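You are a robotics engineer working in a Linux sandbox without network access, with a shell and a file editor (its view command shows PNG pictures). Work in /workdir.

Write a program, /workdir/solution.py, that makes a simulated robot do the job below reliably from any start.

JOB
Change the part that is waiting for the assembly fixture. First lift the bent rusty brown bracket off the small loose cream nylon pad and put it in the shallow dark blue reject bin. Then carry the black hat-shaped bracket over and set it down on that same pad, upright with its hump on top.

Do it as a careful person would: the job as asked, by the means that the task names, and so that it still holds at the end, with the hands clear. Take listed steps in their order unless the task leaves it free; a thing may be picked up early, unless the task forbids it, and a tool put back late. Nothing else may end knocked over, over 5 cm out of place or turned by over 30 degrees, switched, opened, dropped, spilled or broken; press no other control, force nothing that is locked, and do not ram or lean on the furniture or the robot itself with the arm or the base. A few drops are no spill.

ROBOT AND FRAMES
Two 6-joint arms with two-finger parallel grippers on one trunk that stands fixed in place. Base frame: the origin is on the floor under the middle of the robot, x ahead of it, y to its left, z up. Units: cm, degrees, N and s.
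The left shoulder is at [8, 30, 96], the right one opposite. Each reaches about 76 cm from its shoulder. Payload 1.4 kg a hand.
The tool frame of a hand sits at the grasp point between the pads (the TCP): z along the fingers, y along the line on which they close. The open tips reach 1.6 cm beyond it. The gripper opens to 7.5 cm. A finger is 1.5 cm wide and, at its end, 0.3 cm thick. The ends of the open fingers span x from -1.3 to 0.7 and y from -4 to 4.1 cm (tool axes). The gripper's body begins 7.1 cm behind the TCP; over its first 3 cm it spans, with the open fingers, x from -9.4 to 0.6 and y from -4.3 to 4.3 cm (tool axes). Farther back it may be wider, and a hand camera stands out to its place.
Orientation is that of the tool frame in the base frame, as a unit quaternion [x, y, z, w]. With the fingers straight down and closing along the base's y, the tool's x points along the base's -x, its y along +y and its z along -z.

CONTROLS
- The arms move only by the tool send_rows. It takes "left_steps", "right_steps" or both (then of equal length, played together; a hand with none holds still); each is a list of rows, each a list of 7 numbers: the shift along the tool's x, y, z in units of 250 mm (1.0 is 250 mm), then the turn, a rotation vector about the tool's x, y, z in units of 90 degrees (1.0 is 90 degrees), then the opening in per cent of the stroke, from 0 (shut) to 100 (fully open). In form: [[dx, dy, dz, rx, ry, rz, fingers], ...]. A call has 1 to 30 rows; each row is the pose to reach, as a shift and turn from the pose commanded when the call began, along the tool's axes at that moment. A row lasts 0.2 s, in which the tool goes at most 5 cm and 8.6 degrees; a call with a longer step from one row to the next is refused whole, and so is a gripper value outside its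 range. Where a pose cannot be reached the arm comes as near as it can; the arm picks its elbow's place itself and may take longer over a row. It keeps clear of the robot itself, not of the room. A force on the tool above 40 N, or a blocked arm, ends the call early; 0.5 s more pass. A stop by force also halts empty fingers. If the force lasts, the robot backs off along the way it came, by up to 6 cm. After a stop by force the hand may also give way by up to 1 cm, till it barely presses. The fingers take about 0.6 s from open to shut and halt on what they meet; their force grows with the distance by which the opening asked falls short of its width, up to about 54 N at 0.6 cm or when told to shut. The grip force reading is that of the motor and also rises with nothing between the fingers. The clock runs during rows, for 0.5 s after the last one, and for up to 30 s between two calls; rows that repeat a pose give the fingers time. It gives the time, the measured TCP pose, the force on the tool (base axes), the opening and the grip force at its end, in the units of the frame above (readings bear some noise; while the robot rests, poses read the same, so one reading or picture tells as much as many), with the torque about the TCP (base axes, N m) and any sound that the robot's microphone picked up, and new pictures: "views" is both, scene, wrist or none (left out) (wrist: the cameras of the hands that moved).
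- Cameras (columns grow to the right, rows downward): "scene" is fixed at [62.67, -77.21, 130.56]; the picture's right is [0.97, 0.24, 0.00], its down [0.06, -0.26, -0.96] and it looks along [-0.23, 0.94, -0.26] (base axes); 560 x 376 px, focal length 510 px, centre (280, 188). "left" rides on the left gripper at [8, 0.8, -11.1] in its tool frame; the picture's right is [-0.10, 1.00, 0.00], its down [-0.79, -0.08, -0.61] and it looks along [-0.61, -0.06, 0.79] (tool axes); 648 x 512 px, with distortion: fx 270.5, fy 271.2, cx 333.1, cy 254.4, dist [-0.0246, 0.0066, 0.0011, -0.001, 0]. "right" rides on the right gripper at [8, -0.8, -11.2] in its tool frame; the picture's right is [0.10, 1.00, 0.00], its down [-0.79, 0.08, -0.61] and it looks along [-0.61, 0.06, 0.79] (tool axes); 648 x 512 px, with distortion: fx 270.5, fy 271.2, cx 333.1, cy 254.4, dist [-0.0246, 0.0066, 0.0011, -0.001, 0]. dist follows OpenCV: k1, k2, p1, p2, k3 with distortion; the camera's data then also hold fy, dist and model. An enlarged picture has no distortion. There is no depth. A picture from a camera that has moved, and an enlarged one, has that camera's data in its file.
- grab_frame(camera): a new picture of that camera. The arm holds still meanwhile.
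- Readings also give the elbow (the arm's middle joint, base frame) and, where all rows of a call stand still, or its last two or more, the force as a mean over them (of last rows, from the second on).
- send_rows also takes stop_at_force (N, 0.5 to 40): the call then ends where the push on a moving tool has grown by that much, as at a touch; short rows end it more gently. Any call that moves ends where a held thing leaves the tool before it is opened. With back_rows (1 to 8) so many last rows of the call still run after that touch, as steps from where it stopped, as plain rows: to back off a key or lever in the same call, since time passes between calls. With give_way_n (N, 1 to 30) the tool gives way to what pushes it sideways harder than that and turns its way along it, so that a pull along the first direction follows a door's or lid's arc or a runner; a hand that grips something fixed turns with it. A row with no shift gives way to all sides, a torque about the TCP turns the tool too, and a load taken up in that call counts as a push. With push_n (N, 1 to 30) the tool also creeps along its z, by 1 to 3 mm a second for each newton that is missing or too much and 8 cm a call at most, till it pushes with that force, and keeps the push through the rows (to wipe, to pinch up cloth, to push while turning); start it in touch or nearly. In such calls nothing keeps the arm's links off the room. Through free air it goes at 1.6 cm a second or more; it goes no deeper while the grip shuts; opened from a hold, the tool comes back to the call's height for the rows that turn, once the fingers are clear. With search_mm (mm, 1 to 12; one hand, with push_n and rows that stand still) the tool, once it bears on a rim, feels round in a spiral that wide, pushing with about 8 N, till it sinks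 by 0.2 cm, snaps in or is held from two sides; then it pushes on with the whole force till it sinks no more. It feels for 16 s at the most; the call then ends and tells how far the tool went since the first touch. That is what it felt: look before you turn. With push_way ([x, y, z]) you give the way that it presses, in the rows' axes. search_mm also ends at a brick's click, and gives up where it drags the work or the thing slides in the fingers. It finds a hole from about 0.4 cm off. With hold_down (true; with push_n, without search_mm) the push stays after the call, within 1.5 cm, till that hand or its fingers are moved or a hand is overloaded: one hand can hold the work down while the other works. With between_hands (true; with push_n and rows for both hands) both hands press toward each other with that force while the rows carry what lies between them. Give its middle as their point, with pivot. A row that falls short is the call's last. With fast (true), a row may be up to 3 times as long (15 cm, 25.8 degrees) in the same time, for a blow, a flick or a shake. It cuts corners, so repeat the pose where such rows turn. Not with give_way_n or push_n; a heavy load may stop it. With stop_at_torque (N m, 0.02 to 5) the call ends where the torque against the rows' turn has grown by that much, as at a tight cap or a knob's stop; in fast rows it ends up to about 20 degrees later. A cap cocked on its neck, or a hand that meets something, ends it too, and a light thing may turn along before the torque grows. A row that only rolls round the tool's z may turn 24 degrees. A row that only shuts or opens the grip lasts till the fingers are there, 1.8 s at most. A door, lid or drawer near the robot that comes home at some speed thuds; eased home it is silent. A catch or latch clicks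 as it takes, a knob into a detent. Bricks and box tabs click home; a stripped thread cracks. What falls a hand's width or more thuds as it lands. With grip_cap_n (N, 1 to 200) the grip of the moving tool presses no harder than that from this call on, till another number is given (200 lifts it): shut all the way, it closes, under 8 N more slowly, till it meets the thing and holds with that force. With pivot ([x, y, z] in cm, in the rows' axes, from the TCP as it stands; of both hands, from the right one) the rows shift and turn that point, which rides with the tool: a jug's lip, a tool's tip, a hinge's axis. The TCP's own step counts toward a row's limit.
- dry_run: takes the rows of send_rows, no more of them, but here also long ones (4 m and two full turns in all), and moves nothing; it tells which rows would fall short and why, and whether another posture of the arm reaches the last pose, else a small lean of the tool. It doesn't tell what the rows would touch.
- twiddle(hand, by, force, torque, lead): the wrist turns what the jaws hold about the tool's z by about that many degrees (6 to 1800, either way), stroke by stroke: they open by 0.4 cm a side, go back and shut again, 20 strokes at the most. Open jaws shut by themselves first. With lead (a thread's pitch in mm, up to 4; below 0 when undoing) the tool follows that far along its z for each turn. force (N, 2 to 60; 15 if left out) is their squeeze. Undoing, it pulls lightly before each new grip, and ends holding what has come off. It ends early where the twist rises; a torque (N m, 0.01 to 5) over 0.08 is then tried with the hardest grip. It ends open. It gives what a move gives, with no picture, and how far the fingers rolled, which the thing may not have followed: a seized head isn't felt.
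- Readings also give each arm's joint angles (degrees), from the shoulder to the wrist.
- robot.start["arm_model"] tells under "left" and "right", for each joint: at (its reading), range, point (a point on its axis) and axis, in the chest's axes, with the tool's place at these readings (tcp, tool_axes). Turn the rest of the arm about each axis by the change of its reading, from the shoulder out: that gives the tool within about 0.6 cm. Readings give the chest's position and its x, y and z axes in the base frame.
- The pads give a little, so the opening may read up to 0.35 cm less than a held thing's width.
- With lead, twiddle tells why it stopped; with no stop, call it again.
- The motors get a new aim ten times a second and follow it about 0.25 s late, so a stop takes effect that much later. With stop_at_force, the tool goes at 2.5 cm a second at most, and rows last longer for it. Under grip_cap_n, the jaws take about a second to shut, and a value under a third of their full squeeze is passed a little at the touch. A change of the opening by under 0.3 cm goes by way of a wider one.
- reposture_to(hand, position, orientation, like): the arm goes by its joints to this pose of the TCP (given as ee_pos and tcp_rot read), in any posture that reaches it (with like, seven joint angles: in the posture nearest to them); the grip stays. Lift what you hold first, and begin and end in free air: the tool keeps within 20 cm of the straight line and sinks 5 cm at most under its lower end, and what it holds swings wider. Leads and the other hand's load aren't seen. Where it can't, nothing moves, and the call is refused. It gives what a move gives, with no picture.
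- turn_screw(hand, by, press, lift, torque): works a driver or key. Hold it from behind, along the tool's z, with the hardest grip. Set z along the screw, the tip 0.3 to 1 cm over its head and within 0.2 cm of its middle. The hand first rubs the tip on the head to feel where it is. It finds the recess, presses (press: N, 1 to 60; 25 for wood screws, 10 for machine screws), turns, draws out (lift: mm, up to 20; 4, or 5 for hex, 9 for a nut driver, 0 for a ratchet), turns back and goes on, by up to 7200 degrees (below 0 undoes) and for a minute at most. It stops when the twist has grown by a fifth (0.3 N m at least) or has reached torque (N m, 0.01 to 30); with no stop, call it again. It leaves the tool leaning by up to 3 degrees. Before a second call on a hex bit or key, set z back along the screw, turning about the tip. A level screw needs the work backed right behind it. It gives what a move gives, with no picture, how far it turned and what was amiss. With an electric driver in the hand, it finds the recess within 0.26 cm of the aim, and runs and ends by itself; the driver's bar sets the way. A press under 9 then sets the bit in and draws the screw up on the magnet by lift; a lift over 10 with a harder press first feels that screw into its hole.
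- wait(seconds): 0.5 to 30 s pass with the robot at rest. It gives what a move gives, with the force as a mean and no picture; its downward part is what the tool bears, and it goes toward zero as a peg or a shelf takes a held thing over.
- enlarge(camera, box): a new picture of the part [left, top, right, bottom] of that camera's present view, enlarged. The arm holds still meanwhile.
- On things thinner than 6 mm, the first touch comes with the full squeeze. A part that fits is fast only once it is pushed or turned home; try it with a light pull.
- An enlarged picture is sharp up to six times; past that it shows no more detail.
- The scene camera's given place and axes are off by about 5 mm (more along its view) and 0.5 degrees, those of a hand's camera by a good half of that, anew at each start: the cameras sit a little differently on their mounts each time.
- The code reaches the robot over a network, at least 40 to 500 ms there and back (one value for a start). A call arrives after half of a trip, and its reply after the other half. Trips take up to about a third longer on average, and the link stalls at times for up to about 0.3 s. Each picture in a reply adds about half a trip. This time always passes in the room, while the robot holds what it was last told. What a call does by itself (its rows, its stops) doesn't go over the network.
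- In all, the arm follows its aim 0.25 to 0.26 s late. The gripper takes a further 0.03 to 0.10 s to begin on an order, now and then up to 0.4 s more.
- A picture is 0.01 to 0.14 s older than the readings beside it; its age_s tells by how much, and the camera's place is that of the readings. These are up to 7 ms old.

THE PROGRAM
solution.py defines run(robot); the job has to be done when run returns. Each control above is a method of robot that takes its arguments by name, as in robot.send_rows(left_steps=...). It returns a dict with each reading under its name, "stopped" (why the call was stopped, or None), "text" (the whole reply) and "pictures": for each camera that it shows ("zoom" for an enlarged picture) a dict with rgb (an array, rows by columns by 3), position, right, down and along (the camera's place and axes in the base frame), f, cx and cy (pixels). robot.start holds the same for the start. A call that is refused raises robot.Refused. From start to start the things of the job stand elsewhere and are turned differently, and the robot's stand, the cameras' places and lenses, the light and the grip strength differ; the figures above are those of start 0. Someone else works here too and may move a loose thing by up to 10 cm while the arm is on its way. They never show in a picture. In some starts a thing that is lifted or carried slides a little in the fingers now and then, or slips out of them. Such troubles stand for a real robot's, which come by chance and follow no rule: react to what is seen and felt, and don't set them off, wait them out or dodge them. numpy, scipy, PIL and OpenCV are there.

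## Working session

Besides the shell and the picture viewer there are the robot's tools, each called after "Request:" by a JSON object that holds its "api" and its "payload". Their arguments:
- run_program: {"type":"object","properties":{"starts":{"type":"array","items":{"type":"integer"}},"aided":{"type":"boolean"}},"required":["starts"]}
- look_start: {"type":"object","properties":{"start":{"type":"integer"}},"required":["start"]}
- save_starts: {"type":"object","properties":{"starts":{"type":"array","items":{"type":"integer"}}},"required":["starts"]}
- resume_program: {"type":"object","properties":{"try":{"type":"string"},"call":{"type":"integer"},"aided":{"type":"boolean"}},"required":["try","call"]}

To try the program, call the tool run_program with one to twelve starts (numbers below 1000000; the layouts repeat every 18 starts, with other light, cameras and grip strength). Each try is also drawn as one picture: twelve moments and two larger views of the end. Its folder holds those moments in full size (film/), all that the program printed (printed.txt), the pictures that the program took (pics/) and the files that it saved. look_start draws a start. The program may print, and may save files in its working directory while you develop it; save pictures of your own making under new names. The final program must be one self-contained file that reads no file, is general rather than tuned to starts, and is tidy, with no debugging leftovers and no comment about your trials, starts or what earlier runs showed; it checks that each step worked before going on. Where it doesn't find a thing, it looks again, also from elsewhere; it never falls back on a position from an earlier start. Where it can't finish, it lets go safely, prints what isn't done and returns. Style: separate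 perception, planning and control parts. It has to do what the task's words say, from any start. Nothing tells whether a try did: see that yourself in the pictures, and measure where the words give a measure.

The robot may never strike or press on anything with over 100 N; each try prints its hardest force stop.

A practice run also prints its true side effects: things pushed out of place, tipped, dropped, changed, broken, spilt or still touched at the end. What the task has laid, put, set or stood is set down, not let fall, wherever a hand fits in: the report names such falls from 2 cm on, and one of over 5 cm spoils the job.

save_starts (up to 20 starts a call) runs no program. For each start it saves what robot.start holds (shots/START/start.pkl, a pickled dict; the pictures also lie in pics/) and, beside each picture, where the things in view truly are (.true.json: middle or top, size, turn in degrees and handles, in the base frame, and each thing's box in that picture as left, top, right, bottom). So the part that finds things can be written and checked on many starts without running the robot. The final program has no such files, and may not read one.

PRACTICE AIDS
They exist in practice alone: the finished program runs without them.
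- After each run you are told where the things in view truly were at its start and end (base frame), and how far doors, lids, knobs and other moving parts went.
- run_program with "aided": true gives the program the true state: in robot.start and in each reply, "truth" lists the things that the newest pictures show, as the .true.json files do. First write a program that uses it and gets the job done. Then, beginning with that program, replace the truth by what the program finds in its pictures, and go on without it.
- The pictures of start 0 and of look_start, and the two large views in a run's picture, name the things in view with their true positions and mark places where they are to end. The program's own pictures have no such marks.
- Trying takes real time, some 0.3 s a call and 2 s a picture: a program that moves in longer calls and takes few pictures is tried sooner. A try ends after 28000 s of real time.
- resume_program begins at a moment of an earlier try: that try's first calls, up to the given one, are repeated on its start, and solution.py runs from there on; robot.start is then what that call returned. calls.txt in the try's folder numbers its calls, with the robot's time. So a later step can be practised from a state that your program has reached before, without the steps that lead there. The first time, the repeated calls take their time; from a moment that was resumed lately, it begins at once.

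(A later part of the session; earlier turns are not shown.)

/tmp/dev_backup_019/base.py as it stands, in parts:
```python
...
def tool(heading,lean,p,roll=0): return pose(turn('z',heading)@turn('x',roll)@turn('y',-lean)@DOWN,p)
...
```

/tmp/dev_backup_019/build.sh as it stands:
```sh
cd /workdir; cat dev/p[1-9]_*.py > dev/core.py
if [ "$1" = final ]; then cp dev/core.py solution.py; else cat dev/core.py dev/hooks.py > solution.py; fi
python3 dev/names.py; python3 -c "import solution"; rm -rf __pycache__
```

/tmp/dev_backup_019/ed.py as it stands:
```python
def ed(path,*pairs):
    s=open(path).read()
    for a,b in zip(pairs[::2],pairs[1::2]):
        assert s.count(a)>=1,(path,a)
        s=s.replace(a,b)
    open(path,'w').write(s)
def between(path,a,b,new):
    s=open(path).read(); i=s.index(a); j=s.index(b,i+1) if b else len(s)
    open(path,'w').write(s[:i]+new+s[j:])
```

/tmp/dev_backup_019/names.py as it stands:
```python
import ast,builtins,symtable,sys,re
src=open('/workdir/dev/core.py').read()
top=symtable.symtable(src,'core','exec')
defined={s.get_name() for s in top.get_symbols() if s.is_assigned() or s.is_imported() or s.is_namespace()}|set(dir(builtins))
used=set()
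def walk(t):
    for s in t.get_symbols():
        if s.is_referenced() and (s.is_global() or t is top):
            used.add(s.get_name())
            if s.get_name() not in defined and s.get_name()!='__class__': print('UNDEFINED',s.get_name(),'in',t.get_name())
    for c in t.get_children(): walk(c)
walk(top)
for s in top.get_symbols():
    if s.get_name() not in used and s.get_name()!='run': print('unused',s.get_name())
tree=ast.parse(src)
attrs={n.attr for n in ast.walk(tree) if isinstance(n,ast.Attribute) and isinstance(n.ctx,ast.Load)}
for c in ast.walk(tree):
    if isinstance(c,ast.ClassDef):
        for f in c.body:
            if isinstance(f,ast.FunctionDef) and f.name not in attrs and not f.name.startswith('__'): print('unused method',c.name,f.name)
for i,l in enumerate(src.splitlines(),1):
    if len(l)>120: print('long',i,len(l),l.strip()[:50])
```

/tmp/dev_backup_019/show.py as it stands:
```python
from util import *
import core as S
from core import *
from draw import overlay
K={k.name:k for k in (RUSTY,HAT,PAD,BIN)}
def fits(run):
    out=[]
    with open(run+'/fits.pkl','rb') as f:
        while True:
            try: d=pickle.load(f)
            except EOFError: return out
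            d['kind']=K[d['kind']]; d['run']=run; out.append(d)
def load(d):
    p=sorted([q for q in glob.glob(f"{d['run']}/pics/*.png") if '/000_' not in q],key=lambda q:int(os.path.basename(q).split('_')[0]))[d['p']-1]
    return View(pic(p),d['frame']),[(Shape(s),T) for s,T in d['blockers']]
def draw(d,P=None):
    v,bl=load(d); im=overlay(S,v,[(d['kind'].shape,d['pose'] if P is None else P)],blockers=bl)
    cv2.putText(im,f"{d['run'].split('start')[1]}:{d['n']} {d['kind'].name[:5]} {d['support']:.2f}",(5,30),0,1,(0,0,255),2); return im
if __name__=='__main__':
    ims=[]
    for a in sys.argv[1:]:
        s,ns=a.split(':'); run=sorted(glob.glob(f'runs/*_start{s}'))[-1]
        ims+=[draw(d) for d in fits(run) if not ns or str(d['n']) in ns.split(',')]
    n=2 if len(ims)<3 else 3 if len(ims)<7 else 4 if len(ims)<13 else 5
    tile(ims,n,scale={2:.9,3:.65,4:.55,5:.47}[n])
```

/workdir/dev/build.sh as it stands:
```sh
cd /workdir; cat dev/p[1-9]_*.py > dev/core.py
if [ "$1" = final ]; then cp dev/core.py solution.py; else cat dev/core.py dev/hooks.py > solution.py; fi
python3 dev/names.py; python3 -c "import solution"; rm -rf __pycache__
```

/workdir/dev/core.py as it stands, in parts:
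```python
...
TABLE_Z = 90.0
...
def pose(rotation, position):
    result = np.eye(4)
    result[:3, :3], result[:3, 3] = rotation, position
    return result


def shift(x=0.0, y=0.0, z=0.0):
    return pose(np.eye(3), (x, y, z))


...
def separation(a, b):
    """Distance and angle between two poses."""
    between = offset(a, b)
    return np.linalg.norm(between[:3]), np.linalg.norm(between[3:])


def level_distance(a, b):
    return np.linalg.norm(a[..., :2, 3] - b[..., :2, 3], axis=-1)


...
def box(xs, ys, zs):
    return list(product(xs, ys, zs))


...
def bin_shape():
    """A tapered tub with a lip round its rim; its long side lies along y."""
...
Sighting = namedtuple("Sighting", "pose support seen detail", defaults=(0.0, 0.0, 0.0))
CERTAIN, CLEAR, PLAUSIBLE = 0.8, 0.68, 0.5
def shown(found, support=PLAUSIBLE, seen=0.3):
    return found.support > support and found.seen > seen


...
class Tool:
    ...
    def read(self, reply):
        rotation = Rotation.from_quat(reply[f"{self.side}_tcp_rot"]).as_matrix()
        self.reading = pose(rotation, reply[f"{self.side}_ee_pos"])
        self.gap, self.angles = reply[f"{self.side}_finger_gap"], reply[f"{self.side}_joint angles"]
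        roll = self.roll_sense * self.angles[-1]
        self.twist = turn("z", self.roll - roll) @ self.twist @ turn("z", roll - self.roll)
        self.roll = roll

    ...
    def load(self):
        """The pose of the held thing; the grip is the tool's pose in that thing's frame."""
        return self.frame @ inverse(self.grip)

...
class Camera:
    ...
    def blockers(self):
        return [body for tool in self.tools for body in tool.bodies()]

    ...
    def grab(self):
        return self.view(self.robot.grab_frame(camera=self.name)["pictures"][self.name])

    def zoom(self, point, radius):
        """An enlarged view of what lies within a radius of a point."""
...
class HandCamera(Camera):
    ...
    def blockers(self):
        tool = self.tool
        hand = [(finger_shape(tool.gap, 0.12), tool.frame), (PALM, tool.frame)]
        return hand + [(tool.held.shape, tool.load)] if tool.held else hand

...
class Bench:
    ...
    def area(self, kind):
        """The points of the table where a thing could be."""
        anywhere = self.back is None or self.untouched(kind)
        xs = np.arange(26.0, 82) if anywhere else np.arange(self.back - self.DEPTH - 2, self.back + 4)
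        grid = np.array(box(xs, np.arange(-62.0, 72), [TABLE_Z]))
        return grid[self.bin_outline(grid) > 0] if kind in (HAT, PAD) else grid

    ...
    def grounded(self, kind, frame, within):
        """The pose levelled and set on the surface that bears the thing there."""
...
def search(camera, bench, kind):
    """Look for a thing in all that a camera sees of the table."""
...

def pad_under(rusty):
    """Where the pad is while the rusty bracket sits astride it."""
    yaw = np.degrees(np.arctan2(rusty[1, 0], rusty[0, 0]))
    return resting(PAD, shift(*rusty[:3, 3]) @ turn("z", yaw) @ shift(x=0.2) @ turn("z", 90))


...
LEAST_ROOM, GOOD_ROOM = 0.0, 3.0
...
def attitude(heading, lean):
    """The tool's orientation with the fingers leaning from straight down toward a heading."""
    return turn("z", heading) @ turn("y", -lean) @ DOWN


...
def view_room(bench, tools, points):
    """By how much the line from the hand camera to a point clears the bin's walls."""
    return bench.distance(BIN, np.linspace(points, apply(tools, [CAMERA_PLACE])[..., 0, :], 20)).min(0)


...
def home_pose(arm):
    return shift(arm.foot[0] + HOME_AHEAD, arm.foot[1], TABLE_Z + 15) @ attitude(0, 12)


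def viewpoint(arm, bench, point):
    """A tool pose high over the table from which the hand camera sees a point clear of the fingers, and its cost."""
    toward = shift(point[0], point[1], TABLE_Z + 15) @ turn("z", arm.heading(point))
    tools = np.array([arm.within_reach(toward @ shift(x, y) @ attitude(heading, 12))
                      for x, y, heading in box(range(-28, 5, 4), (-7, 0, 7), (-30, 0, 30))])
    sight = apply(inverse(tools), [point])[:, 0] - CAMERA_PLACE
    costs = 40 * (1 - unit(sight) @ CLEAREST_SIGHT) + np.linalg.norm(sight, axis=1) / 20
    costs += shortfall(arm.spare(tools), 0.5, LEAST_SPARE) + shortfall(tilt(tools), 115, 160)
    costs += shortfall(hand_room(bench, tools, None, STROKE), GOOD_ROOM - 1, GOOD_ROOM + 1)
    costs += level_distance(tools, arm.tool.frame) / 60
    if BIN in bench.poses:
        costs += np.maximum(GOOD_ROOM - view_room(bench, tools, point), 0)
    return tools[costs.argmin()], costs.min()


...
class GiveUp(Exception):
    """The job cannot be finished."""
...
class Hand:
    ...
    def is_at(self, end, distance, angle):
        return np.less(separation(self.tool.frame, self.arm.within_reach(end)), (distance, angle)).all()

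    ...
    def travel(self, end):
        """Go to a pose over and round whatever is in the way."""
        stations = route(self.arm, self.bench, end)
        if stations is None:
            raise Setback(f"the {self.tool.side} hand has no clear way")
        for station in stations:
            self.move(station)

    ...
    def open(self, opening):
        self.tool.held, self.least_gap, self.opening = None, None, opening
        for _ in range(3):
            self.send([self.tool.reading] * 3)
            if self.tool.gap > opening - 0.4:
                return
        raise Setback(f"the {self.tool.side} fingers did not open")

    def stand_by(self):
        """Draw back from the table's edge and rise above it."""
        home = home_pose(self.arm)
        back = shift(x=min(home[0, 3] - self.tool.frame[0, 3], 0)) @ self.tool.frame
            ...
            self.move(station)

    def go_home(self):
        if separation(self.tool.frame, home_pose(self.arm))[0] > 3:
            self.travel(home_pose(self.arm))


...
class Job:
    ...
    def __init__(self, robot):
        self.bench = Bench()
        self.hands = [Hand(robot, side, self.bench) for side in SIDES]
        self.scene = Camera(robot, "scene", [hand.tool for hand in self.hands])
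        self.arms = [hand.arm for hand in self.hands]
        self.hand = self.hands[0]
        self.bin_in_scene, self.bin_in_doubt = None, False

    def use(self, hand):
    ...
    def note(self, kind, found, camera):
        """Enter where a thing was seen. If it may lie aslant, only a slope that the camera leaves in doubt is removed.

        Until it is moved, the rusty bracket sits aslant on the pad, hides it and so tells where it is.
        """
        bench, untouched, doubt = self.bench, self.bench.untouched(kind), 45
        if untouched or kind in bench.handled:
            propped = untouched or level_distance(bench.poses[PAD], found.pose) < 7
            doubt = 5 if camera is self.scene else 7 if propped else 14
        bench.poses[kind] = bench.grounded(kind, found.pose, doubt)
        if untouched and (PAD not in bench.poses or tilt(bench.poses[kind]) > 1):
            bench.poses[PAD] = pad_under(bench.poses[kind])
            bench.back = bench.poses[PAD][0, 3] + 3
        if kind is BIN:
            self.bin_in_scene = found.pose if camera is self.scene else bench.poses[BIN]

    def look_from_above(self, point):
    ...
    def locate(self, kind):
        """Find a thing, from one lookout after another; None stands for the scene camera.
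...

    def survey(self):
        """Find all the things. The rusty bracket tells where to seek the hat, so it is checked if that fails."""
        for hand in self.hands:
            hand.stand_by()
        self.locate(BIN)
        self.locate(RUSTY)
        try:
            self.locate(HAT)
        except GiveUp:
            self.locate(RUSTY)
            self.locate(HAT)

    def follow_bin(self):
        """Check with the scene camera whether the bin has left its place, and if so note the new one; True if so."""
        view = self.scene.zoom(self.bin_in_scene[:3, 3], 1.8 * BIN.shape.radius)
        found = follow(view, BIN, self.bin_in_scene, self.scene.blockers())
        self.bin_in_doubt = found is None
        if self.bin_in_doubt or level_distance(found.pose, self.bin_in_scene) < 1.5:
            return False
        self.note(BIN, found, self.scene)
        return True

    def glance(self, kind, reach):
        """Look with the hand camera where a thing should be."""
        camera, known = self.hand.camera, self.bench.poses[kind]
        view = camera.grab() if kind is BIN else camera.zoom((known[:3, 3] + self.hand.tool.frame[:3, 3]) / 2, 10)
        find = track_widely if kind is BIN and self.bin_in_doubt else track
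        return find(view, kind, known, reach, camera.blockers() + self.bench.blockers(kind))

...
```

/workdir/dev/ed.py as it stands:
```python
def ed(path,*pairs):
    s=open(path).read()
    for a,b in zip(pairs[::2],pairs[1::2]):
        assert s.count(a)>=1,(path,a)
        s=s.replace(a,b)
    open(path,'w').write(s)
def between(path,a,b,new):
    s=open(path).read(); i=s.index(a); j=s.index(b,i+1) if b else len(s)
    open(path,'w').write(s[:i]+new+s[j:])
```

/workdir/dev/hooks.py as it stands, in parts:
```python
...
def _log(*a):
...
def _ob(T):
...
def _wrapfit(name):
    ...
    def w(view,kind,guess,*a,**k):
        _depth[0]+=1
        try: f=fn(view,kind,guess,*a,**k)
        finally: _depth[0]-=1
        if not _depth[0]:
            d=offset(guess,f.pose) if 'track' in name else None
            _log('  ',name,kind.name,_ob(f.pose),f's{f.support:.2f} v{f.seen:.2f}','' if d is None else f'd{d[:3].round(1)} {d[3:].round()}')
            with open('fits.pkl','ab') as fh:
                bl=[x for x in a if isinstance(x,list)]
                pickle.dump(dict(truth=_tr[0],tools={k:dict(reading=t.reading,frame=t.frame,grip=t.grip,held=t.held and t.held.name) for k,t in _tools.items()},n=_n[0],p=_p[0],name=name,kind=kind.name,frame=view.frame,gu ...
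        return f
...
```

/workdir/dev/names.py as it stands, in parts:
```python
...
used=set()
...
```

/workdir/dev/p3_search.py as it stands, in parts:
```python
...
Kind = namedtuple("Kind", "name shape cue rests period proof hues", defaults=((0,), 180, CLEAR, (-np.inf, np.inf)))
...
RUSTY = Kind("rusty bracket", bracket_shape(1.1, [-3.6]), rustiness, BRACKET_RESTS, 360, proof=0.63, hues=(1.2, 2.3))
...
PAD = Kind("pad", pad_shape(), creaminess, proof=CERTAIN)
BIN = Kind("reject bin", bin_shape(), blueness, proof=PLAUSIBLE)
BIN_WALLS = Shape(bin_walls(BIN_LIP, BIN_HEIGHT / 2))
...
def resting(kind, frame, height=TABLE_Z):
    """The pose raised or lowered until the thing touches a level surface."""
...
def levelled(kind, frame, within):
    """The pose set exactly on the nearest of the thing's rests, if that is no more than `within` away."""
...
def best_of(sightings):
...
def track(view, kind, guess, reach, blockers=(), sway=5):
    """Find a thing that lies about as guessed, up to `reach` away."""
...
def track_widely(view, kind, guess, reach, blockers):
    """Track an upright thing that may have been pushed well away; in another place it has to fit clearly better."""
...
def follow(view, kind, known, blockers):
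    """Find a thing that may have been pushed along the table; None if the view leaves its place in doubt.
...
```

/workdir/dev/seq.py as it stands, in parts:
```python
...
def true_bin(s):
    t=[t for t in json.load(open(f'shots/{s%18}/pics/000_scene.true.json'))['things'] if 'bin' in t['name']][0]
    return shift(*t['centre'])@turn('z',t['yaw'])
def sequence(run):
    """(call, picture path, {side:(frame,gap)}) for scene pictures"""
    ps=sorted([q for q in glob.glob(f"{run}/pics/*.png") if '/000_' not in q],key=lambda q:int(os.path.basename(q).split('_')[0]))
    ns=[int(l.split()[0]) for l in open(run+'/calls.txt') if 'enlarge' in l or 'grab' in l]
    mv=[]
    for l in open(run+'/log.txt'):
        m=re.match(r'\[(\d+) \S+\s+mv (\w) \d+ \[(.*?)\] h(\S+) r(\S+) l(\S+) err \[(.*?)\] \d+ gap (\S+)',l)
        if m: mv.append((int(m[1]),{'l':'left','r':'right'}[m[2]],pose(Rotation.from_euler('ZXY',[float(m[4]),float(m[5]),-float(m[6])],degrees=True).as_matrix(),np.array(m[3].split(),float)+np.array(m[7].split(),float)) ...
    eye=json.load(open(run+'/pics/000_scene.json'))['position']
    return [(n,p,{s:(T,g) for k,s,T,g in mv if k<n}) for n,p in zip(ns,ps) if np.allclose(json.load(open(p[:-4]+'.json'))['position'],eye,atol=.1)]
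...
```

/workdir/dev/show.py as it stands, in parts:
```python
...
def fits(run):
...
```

```bash
cd /workdir && python3 - <<'E'
import sys; sys.path.insert(0,'dev')
from ed import *
ed('dev/p3_search.py','BIN = Kind("reject bin", bin_shape(), blueness, proof=PLAUSIBLE)','BIN = Kind("reject bin", bin_shape(), blueness)')
ed('dev/p4_state.py','def pad_under(rusty):','''class BinWatch:
    """Follows the bin with the scene camera, which judges distances poorly, from a place measured close by."""

    def __init__(self, camera, place):
        self.camera, self.seen_at, self.in_doubt = camera, place, False
        found = track(self.view(), BIN, place, 3, camera.blockers(), sway=1)
        if shown(found):
            self.seen_at = found.pose
        self.correction = shift(*(place - self.seen_at)[:3, 3])

    @property
    def place(self):
        return resting(BIN, levelled(BIN, self.correction @ self.seen_at, 45))

    def view(self):
        return self.camera.zoom(self.seen_at[:3, 3], 1.8 * BIN.shape.radius)

    def moved(self):
        """Look again; True if the bin shows in a new place."""
        found = follow(self.view(), BIN, self.seen_at, self.camera.blockers())
        self.in_doubt = found is None
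        if self.in_doubt or level_distance(found.pose, self.seen_at) < 1.5:
            return False
        self.seen_at = found.pose
        return True


def pad_under(rusty):''',
'''        grid = np.array(box(xs, np.arange(-62.0, 72), [TABLE_Z]))
''','''        inner = slice(8, -8) if kind is BIN else slice(None)
        grid = np.array(box(xs[inner], np.arange(-62.0, 72)[inner], [TABLE_Z]))
''')
ed('dev/p5_plan.py','def viewpoint(arm','''def facing_pose(arm, point):
    """A tool pose near home from which the hand camera looks across the table toward a point."""
    place = home_pose(arm)[:3, 3] + (1, 0, 3)
    return shift(*place) @ attitude(np.degrees(np.arctan2(point[1] - place[1], point[0] - place[0])), 44)


def viewpoint(arm''',
'''    if BIN in bench.poses:
        costs += np.maximum(GOOD_ROOM - view_room(bench, tools, point), 0)
''','''    costs += np.maximum(GOOD_ROOM - view_room(bench, tools, point), 0)
''')
ed('dev/p6_control.py','        if separation(self.tool.frame, home_pose(self.arm))[0] > 3:','        if not self.is_at(home_pose(self.arm), 3, 20):')
between('dev/p7_job.py','    def follow_bin','    def glance','''    def follow_bin(self):
        """Check whether the bin has left its place, and if so note the new one; True if so."""
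        moved = self.bin_watch.moved()
        if moved:
            self.bench.poses[BIN] = self.bin_watch.place
        return moved

''')
ed('dev/p7_job.py',
'        self.bin_in_scene, self.bin_in_doubt = None, False\n','        self.bin_watch = None\n',
'self.bin_in_doubt','self.bin_watch.in_doubt',
'''        if kind is BIN:
            self.bin_in_scene = found.pose if camera is self.scene else bench.poses[BIN]
''','',
'self.locate(BIN)','self.locate_bin()',
'    def survey(self):','''    def locate_bin(self):
        """Find the bin. A search gives a hint, which the camera of a free hand has to prove from across the table."""
        free, best = [hand for hand in self.hands if not hand.tool.held], Sighting(None)

        def look_across(point):
            hand = min(free, key=lambda hand: abs(hand.arm.foot[1] - point[1]))
            hand.travel(facing_pose(hand.arm, point))
            return hand.camera

        for y in (None, 25, 50, 0, -25, -50):
            hint = search(self.scene if y is None else look_across((50, y)), self.bench, BIN)
            if hint.support > BIN.proof / 2:
                camera, guess = look_across(hint.pose[:2, 3]), self.bench.grounded(BIN, hint.pose, 45)
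                best = best_of([best, track_widely(camera.grab(), BIN, guess, 5, camera.blockers())])
            if shown(best, BIN.proof, 0.5) and best.detail > CERTAIN:
                break
        if not shown(best, BIN.proof - 0.1) or best.detail < CLEAR:
            raise GiveUp(f"no camera finds the {BIN.name}")
        self.bin_watch = BinWatch(self.scene, self.bench.grounded(BIN, best.pose, 45))
        self.bench.poses[BIN] = self.bin_watch.place
        for hand in free:
            hand.go_home()

    def survey(self):''')
ed('dev/hooks.py',"f's{f.support:.2f} v{f.seen:.2f}','' if","f's{f.support:.2f} v{f.seen:.2f} e{f.detail:.2f}','' if")
E
sh dev/build.sh; cat dev/hooks.py >/dev/null; cat dev/core.py - dev/hooks.py > solution.py <<'E'


def run(robot):
    job = Job(robot)
    for hand in job.hands:
        hand.stand_by()
    job.locate_bin()
    _log('BINPLACE', _ob(job.bench.poses[BIN]))
    job.follow_bin()
    real = search
    globals()['search'] = lambda camera, *a: Sighting(None) if camera is job.scene else real(camera, *a)
    del job.bench.poses[BIN]
    job.locate_bin()
    _log('BINPLACE', _ob(job.bench.poses[BIN]))
E
```

```text
(no output)
```

Request:
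{"api": "run_program", "payload": {"starts": [1017,1036,261,126,1079,244,274,259,1048,276,1028,257]}}

```text
start 1017: the program ran to its end; ended at 43 s after 24 calls; force stops 0; side effects: none; picture: runs/047_start1017/film.png
truly, at the start (base frame, cm): bent rusty bracket middle [63.0, -4.4, 91.9], turned -90.0 degrees; blue reject bin middle [50.3, 35.3, 95.0], turned -179.0 degrees; black hat bracket middle [64.7, -27.5, 91.1], turned 0.0 degrees; spare nylon rest pad middle [63.0, -4.6, 90.7], turned -90.0 degrees; fixture clamp switch middle [73.3, -39.0, 98.8], turned to 0.0 degrees (shut 0.0, open 90.0)
truly, at the end (base frame, cm): bent rusty bracket middle [63.0, -4.4, 91.9], turned -90.0 degrees; blue reject bin middle [50.3, 35.3, 95.0], turned -179.0 degrees; black hat bracket middle [64.7, -27.5, 91.1], turned 0.0 degrees; spare nylon rest pad middle [63.0, -4.6, 90.7], turned -90.0 degrees
truly, parts that move: fixture clamp switch turns from 0 (shut) to 90 (open) degrees: 0 at the start, 0 to 0 on the way, 0 at the end

start 1036: the program ran to its end; ended at 52 s after 32 calls; force stops 0; side effects: none; picture: runs/047_start1036/film.png
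truly, at the start (base frame, cm): bent rusty bracket middle [53.0, 9.4, 91.9], turned -90.0 degrees; blue reject bin middle [45.8, 34.4, 95.0], turned -7.0 degrees; black hat bracket middle [41.1, -3.8, 91.1], turned -79.0 degrees; spare nylon rest pad middle [53.0, 9.2, 90.7], turned -90.0 degrees
truly, at the end (base frame, cm): bent rusty bracket middle [53.0, 9.4, 91.9], turned -90.0 degrees; blue reject bin middle [45.8, 34.4, 95.0], turned -7.0 degrees; black hat bracket middle [41.1, -3.8, 91.1], turned -79.0 degrees; spare nylon rest pad middle [53.0, 9.2, 90.7], turned -90.0 degrees
truly, parts that move: fixture clamp switch turns from 0 (shut) to 90 (open) degrees: 0 at the start, 0 to 0 on the way, 0 at the end

start 261: the program ran to its end; ended at 52 s after 26 calls; force stops 0; side effects: none; picture: runs/047_start261/film.png
truly, at the start (base frame, cm): bent rusty bracket middle [63.0, -4.4, 91.9], turned -90.0 degrees; blue reject bin middle [50.3, 35.3, 95.0], turned -179.0 degrees; black hat bracket middle [64.7, -27.5, 91.1], turned 0.0 degrees; spare nylon rest pad middle [63.0, -4.6, 90.7], turned -90.0 degrees; fixture clamp switch middle [73.3, -39.0, 98.8], turned to 0.0 degrees (shut 0.0, open 90.0)
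truly, at the end (base frame, cm): bent rusty bracket middle [63.0, -4.4, 91.9], turned -90.0 degrees; blue reject bin middle [50.3, 35.3, 95.0], turned -179.0 degrees; black hat bracket middle [64.7, -27.5, 91.1], turned 0.0 degrees; spare nylon rest pad middle [63.0, -4.6, 90.7], turned -90.0 degrees
truly, parts that move: fixture clamp switch turns from 0 (shut) to 90 (open) degrees: 0 at the start, 0 to 0 on the way, 0 at the end

start 126: the program ran to its end; ended at 41 s after 22 calls; force stops 0; side effects: none; picture: runs/047_start126/film.png
truly, at the start (base frame, cm): bent rusty bracket middle [58.0, 14.8, 91.9], turned -90.0 degrees; blue reject bin middle [48.7, 49.7, 95.0], turned -25.0 degrees; black hat bracket middle [54.2, -9.8, 91.1], turned 64.0 degrees; spare nylon rest pad middle [58.0, 14.6, 90.7], turned -90.0 degrees
truly, at the end (base frame, cm): bent rusty bracket middle [58.0, 14.8, 91.9], turned -90.0 degrees; blue reject bin middle [48.7, 49.7, 95.0], turned -25.0 degrees; black hat bracket middle [54.2, -9.8, 91.1], turned 64.0 degrees; spare nylon rest pad middle [58.0, 14.6, 90.7], turned -90.0 degrees

start 1079: the program ran to its end; ended at 42 s after 22 calls; force stops 0; side effects: none; picture: runs/047_start1079/film.png
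truly, at the start (base frame, cm): bent rusty bracket middle [68.0, -16.6, 91.9], turned -90.0 degrees; blue reject bin middle [57.8, 16.2, 95.0], turned 178.0 degrees; black hat bracket middle [59.8, -30.9, 91.1], turned 113.0 degrees; spare nylon rest pad middle [68.0, -16.8, 90.7], turned -90.0 degrees
truly, at the end (base frame, cm): bent rusty bracket middle [68.0, -16.6, 91.9], turned -90.0 degrees; blue reject bin middle [57.8, 16.2, 95.0], turned 178.0 degrees; black hat bracket middle [59.8, -30.9, 91.1], turned 113.0 degrees; spare nylon rest pad middle [68.0, -16.8, 90.7], turned -90.0 degrees

start 244: the program ran to its end; ended at 55 s after 30 calls; force stops 0; side effects: none; picture: runs/047_start244/film.png
truly, at the start (base frame, cm): bent rusty bracket middle [53.0, 9.4, 91.9], turned -90.0 degrees; blue reject bin middle [45.8, 34.4, 95.0], turned -7.0 degrees; black hat bracket middle [41.1, -3.8, 91.1], turned -79.0 degrees; spare nylon rest pad middle [53.0, 9.2, 90.7], turned -90.0 degrees
truly, at the end (base frame, cm): bent rusty bracket middle [53.0, 9.4, 91.9], turned -90.0 degrees; blue reject bin middle [45.8, 34.4, 95.0], turned -7.0 degrees; black hat bracket middle [41.1, -3.8, 91.1], turned -79.0 degrees; spare nylon rest pad middle [53.0, 9.2, 90.7], turned -90.0 degrees
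truly, parts that move: fixture clamp switch turns from 0 (shut) to 90 (open) degrees: 0 at the start, 0 to 0 on the way, 0 at the end

start 274: the program ran to its end; ended at 42 s after 24 calls; force stops 0; side effects: none; picture: runs/047_start274/film.png
truly, at the start (base frame, cm): bent rusty bracket middle [58.0, -5.0, 91.9], turned -90.0 degrees; blue reject bin middle [49.2, 24.0, 95.0], turned 167.0 degrees; black hat bracket middle [51.0, -32.8, 91.1], turned -68.0 degrees; spare nylon rest pad middle [58.0, -5.2, 90.7], turned -90.0 degrees
truly, at the end (base frame, cm): bent rusty bracket middle [58.0, -5.0, 91.9], turned -90.0 degrees; blue reject bin middle [49.2, 24.0, 95.0], turned 167.0 degrees; black hat bracket middle [51.0, -32.8, 91.1], turned -68.0 degrees; spare nylon rest pad middle [58.0, -5.2, 90.7], turned -90.0 degrees

start 259: the program ran to its end; ended at 45 s after 27 calls; force stops 0; side effects: none; picture: runs/047_start259/film.png
truly, at the start (base frame, cm): bent rusty bracket middle [58.0, -9.5, 91.9], turned -90.0 degrees; blue reject bin middle [51.8, 15.2, 95.0], turned -132.0 degrees; black hat bracket middle [50.6, -31.3, 91.1], turned -157.0 degrees; spare nylon rest pad middle [58.0, -9.7, 90.7], turned -90.0 degrees
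truly, at the end (base frame, cm): bent rusty bracket middle [58.0, -9.5, 91.9], turned -90.0 degrees; blue reject bin middle [51.8, 15.2, 95.0], turned -132.0 degrees; black hat bracket middle [50.6, -31.3, 91.1], turned -157.0 degrees; spare nylon rest pad middle [58.0, -9.7, 90.7], turned -90.0 degrees

start 1048: the program ran to its end; ended at 45 s after 26 calls; force stops 0; side effects: none; picture: runs/047_start1048/film.png
truly, at the start (base frame, cm): bent rusty bracket middle [58.0, -5.0, 91.9], turned -90.0 degrees; blue reject bin middle [49.2, 24.0, 95.0], turned 167.0 degrees; black hat bracket middle [51.0, -32.8, 91.1], turned -68.0 degrees; spare nylon rest pad middle [58.0, -5.2, 90.7], turned -90.0 degrees
truly, at the end (base frame, cm): bent rusty bracket middle [58.0, -5.0, 91.9], turned -90.0 degrees; blue reject bin middle [49.2, 24.0, 95.0], turned 167.0 degrees; black hat bracket middle [51.0, -32.8, 91.1], turned -68.0 degrees; spare nylon rest pad middle [58.0, -5.2, 90.7], turned -90.0 degrees

start 276: the program ran to its end; ended at 39 s after 27 calls; force stops 0; side effects: none; picture: runs/047_start276/film.png
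truly, at the start (base frame, cm): bent rusty bracket middle [53.0, -6.1, 91.9], turned -90.0 degrees; blue reject bin middle [43.3, 26.5, 95.0], turned -13.0 degrees; black hat bracket middle [41.7, -25.2, 91.1], turned -55.0 degrees; spare nylon rest pad middle [53.0, -6.3, 90.7], turned -90.0 degrees
truly, at the end (base frame, cm): bent rusty bracket middle [53.0, -6.1, 91.9], turned -90.0 degrees; blue reject bin middle [43.3, 26.5, 95.0], turned -13.0 degrees; black hat bracket middle [41.7, -25.2, 91.1], turned -55.0 degrees; spare nylon rest pad middle [53.0, -6.3, 90.7], turned -90.0 degrees; fixture clamp switch middle [63.3, -44.0, 98.8], turned to 0.0 degrees (shut 0.0, open 90.0)
truly, parts that move: fixture clamp switch turns from 0 (shut) to 90 (open) degrees: 0 at the start, 0 to 0 on the way, 0 at the end

start 1028: the program ran to its end; ended at 50 s after 25 calls; force stops 0; side effects: none; picture: runs/047_start1028/film.png
truly, at the start (base frame, cm): bent rusty bracket middle [63.0, -13.3, 91.9], turned -90.0 degrees; blue reject bin middle [52.7, 15.2, 95.0], turned -11.0 degrees; black hat bracket middle [50.6, -19.0, 91.1], turned 58.0 degrees; spare nylon rest pad middle [63.0, -13.5, 90.7], turned -90.0 degrees
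truly, at the end (base frame, cm): bent rusty bracket middle [63.0, -13.3, 91.9], turned -90.0 degrees; blue reject bin middle [52.7, 15.2, 95.0], turned -11.0 degrees; black hat bracket middle [50.6, -19.0, 91.1], turned 58.0 degrees; spare nylon rest pad middle [63.0, -13.5, 90.7], turned -90.0 degrees

start 257: the program ran to its end; ended at 66 s after 35 calls; force stops 0; side effects: none; picture: runs/047_start257/film.png
truly, at the start (base frame, cm): bent rusty bracket middle [53.0, -7.3, 91.9], turned -90.0 degrees; blue reject bin middle [47.5, 17.0, 95.0], turned 7.0 degrees; black hat bracket middle [41.9, -16.5, 91.1], turned -96.0 degrees; spare nylon rest pad middle [53.0, -7.5, 90.7], turned -90.0 degrees
truly, at the end (base frame, cm): bent rusty bracket middle [53.0, -7.3, 91.9], turned -90.0 degrees; blue reject bin middle [47.5, 17.0, 95.0], turned 7.0 degrees; black hat bracket middle [41.9, -16.5, 91.1], turned -96.0 degrees; spare nylon rest pad middle [53.0, -7.5, 90.7], turned -90.0 degrees; fixture clamp switch middle [63.3, -49.0, 98.8], turned to 0.0 degrees (shut 0.0, open 90.0)
truly, parts that move: fixture clamp switch turns from 0 (shut) to 90 (open) degrees: 0 at the start, 0 to 0 on the way, 0 at the end
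```

```bash
cd /workdir && sh dev/build.sh; cat > dev/t42.py <<'E'
from seq import *
for run in sorted(glob.glob(f'runs/{sys.argv[1]}*')):
    T=true_bin(int(run.split('start')[1])); o=[]
    for l in open(run+'/log.txt'):
        m=re.search(r'(BINPLACE|track_widely reject bin|track reject bin) \[(.*?)\] y(\S+) t\d+ ?(s\S+ v\S+ e\S+)?',l)
        if m:
            e=np.array(m[2].split(),float)-T[:3,3]; y=(float(m[3])-np.degrees(np.arctan2(T[1,0],T[0,0]))+90)%180-90
            o.append(f"{dict(B='=',t='S')[m[1][0]] if 'wid' not in m[1] else 'H'}({e[0]:.1f},{e[1]:.1f},{y:.0f}) {(m[4] or '').replace('0.','.')}")
    print(run[14:],' '.join(o))
E
python3 dev/t42.py 047
```

```text
1017 H(-0.2,-0.6,-1) s.86 v.90 e.91 S(0.3,1.8,0) s.87 v.43 e.91 =(-0.2,-0.6,0)  H(0.4,-0.3,-1) s.81 v.90 e.89 S(0.5,2.3,0) s.85 v.43 e.88 =(0.4,-0.3,0) 
1028 H(0.6,-0.5,-2) s.72 v.86 e.81 S(0.8,0.0,0) s.70 v1.00 e.78 =(0.6,-0.5,0)  H(0.7,-0.4,-2) s.77 v.88 e.83 S(0.8,0.0,0) s.70 v1.00 e.79 =(0.7,-0.4,0) 
1036 H(0.7,0.1,-1) s.79 v.94 e.84 S(0.0,5.3,0) s.92 v1.01 e.84 =(0.7,0.1,0)  H(0.9,-0.1,-1) s.77 v.91 e.78 H(0.9,0.0,-1) s.79 v.91 e.82 S(0.0,5.3,0) s.91 v1.00 e.83 =(0.9,0.0,0) 
1048 H(-0.2,-0.3,0) s.70 v.99 e.81 S(-2.1,-0.8,0) s.96 v.36 e.87 =(-0.2,-0.3,0)  H(0.0,-1.0,1) s.77 v.95 e.84 S(-1.4,1.1,0) s.94 v.36 e.87 =(0.0,-1.0,0) 
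1079 H(0.7,0.6,1) s.76 v.88 e.86 S(0.0,0.2,0) s.74 v.87 e.74 =(0.7,0.6,0)  H(0.6,0.5,1) s.80 v.91 e.86 S(0.0,0.2,0) s.74 v.86 e.73 =(0.6,0.5,0) 
126 H(0.1,0.1,3) s.81 v.90 e.85 S(1.2,4.0,-1) s.86 v1.00 e.77 =(0.1,0.1,-1)  H(0.2,0.1,3) s.81 v.93 e.84 S(1.2,3.9,-1) s.87 v1.00 e.77 =(0.2,0.1,-1) 
244 H(0.5,-0.2,-1) s.78 v.92 e.84 S(0.1,0.5,0) s.76 v1.00 e.79 =(0.5,-0.2,0)  H(0.9,0.1,-1) s.76 v.92 e.77 H(0.9,0.1,-1) s.81 v.91 e.84 S(0.1,0.4,0) s.75 v1.00 e.79 =(0.9,0.1,0) 
257 H(0.6,-1.0,-3) s.64 v.91 e.80 H(0.7,-0.9,-3) s.69 v.90 e.83 S(0.0,-0.8,0) s.75 v1.01 e.78 =(0.7,-0.9,0)  H(0.7,-0.9,-3) s.68 v.90 e.83 S(0.0,-0.9,0) s.76 v1.01 e.78 =(0.7,-0.9,0) 
259 H(0.8,0.3,2) s.90 v.91 e.90 S(-3.7,1.1,4) s.52 v1.00 e.54 =(0.8,0.3,4)  H(0.8,0.3,2) s.91 v.91 e.90 S(0.3,0.5,1) s.50 v1.00 e.53 =(0.8,0.3,2) 
261 H(0.6,-0.1,0) s.89 v.90 e.93 S(0.3,-0.8,0) s.97 v.43 e.95 =(0.6,-0.1,0)  H(0.5,0.0,-1) s.86 v.91 e.91 S(0.1,-1.3,0) s.98 v.43 e.96 =(0.5,0.0,0) 
274 H(-0.5,-1.0,0) s.79 v.97 e.85 S(0.1,3.2,-1) s.76 v1.00 e.72 =(-0.5,-1.0,-1)  H(0.1,-1.0,0) s.81 v.95 e.86 S(0.1,3.4,-1) s.76 v1.01 e.72 =(0.1,-1.0,-1) 
276 H(0.0,-0.3,-3) s.78 v.96 e.80 H(0.5,-0.5,-3) s.79 v.88 e.80 S(-0.3,-0.3,0) s.70 v.94 e.76 =(0.5,-0.5,0)  H(0.5,-0.5,-3) s.74 v.95 e.81 S(-0.3,-0.3,0) s.70 v.94 e.76 =(0.5,-0.5,0) 
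```

```bash
cd /workdir && python3 - <<'E'
import sys; sys.path.insert(0,'dev')
from ed import *
ed('dev/p7_job.py','if shown(best, BIN.proof, 0.5) and best.detail > CERTAIN:','if shown(best, 0.6, 0.6) and best.detail > 0.75:',
'if not shown(best, BIN.proof - 0.1) or best.detail < CLEAR:','if not shown(best) or best.detail < BIN.proof:')
from seq import *
A=[]
for run in sorted(glob.glob('runs/0*')):
    if not 25<=int(run[5:8])<=45 or not os.path.exists(run+'/log.txt'): continue
    s=int(run.split('start')[1]); L=open(run+'/log.txt').read()
    th=[t for t in json.load(open(f'shots/{s%18}/pics/000_scene.true.json'))['things'] if 'rusty' in t['name']]
    F=[d for d in fits(run) if d['kind'] is RUSTY and d['name']=='track']
    m=re.search(r'align (\w) (\w+) drift \[(.*?)\]',L)
    if th and F and m and m[2]=='same':
        e=F[0]['guess'][:2,3]-th[0]['centre'][:2]; d=np.array(m[3].split(),float)[:2]; A.append((*e,*d,*(d-e)))
A=np.array(A); np.set_printoptions(suppress=True); print(len(A),'scene err, drift, hand err'); print(A.mean(0).round(2)); print(A.std(0).round(2)); print(np.abs(A).max(0).round(2))
E
```

```text
98 scene err, drift, hand err
[ 0.03  0.12 -0.16  0.2  -0.19  0.08]
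[0.75 0.66 0.65 0.72 0.58 0.46]
[4.6  2.25 1.9  2.1  4.1  1.44]
```

```bash
cd /workdir && sh dev/build.sh && tail -5 solution.py
```

```text
Hand.touch_down=_tdn
_run=run
def run(robot):
    try: _run(_Rec(robot)); _log('END')
    except Exception: _log(traceback.format_exc()); raise
```

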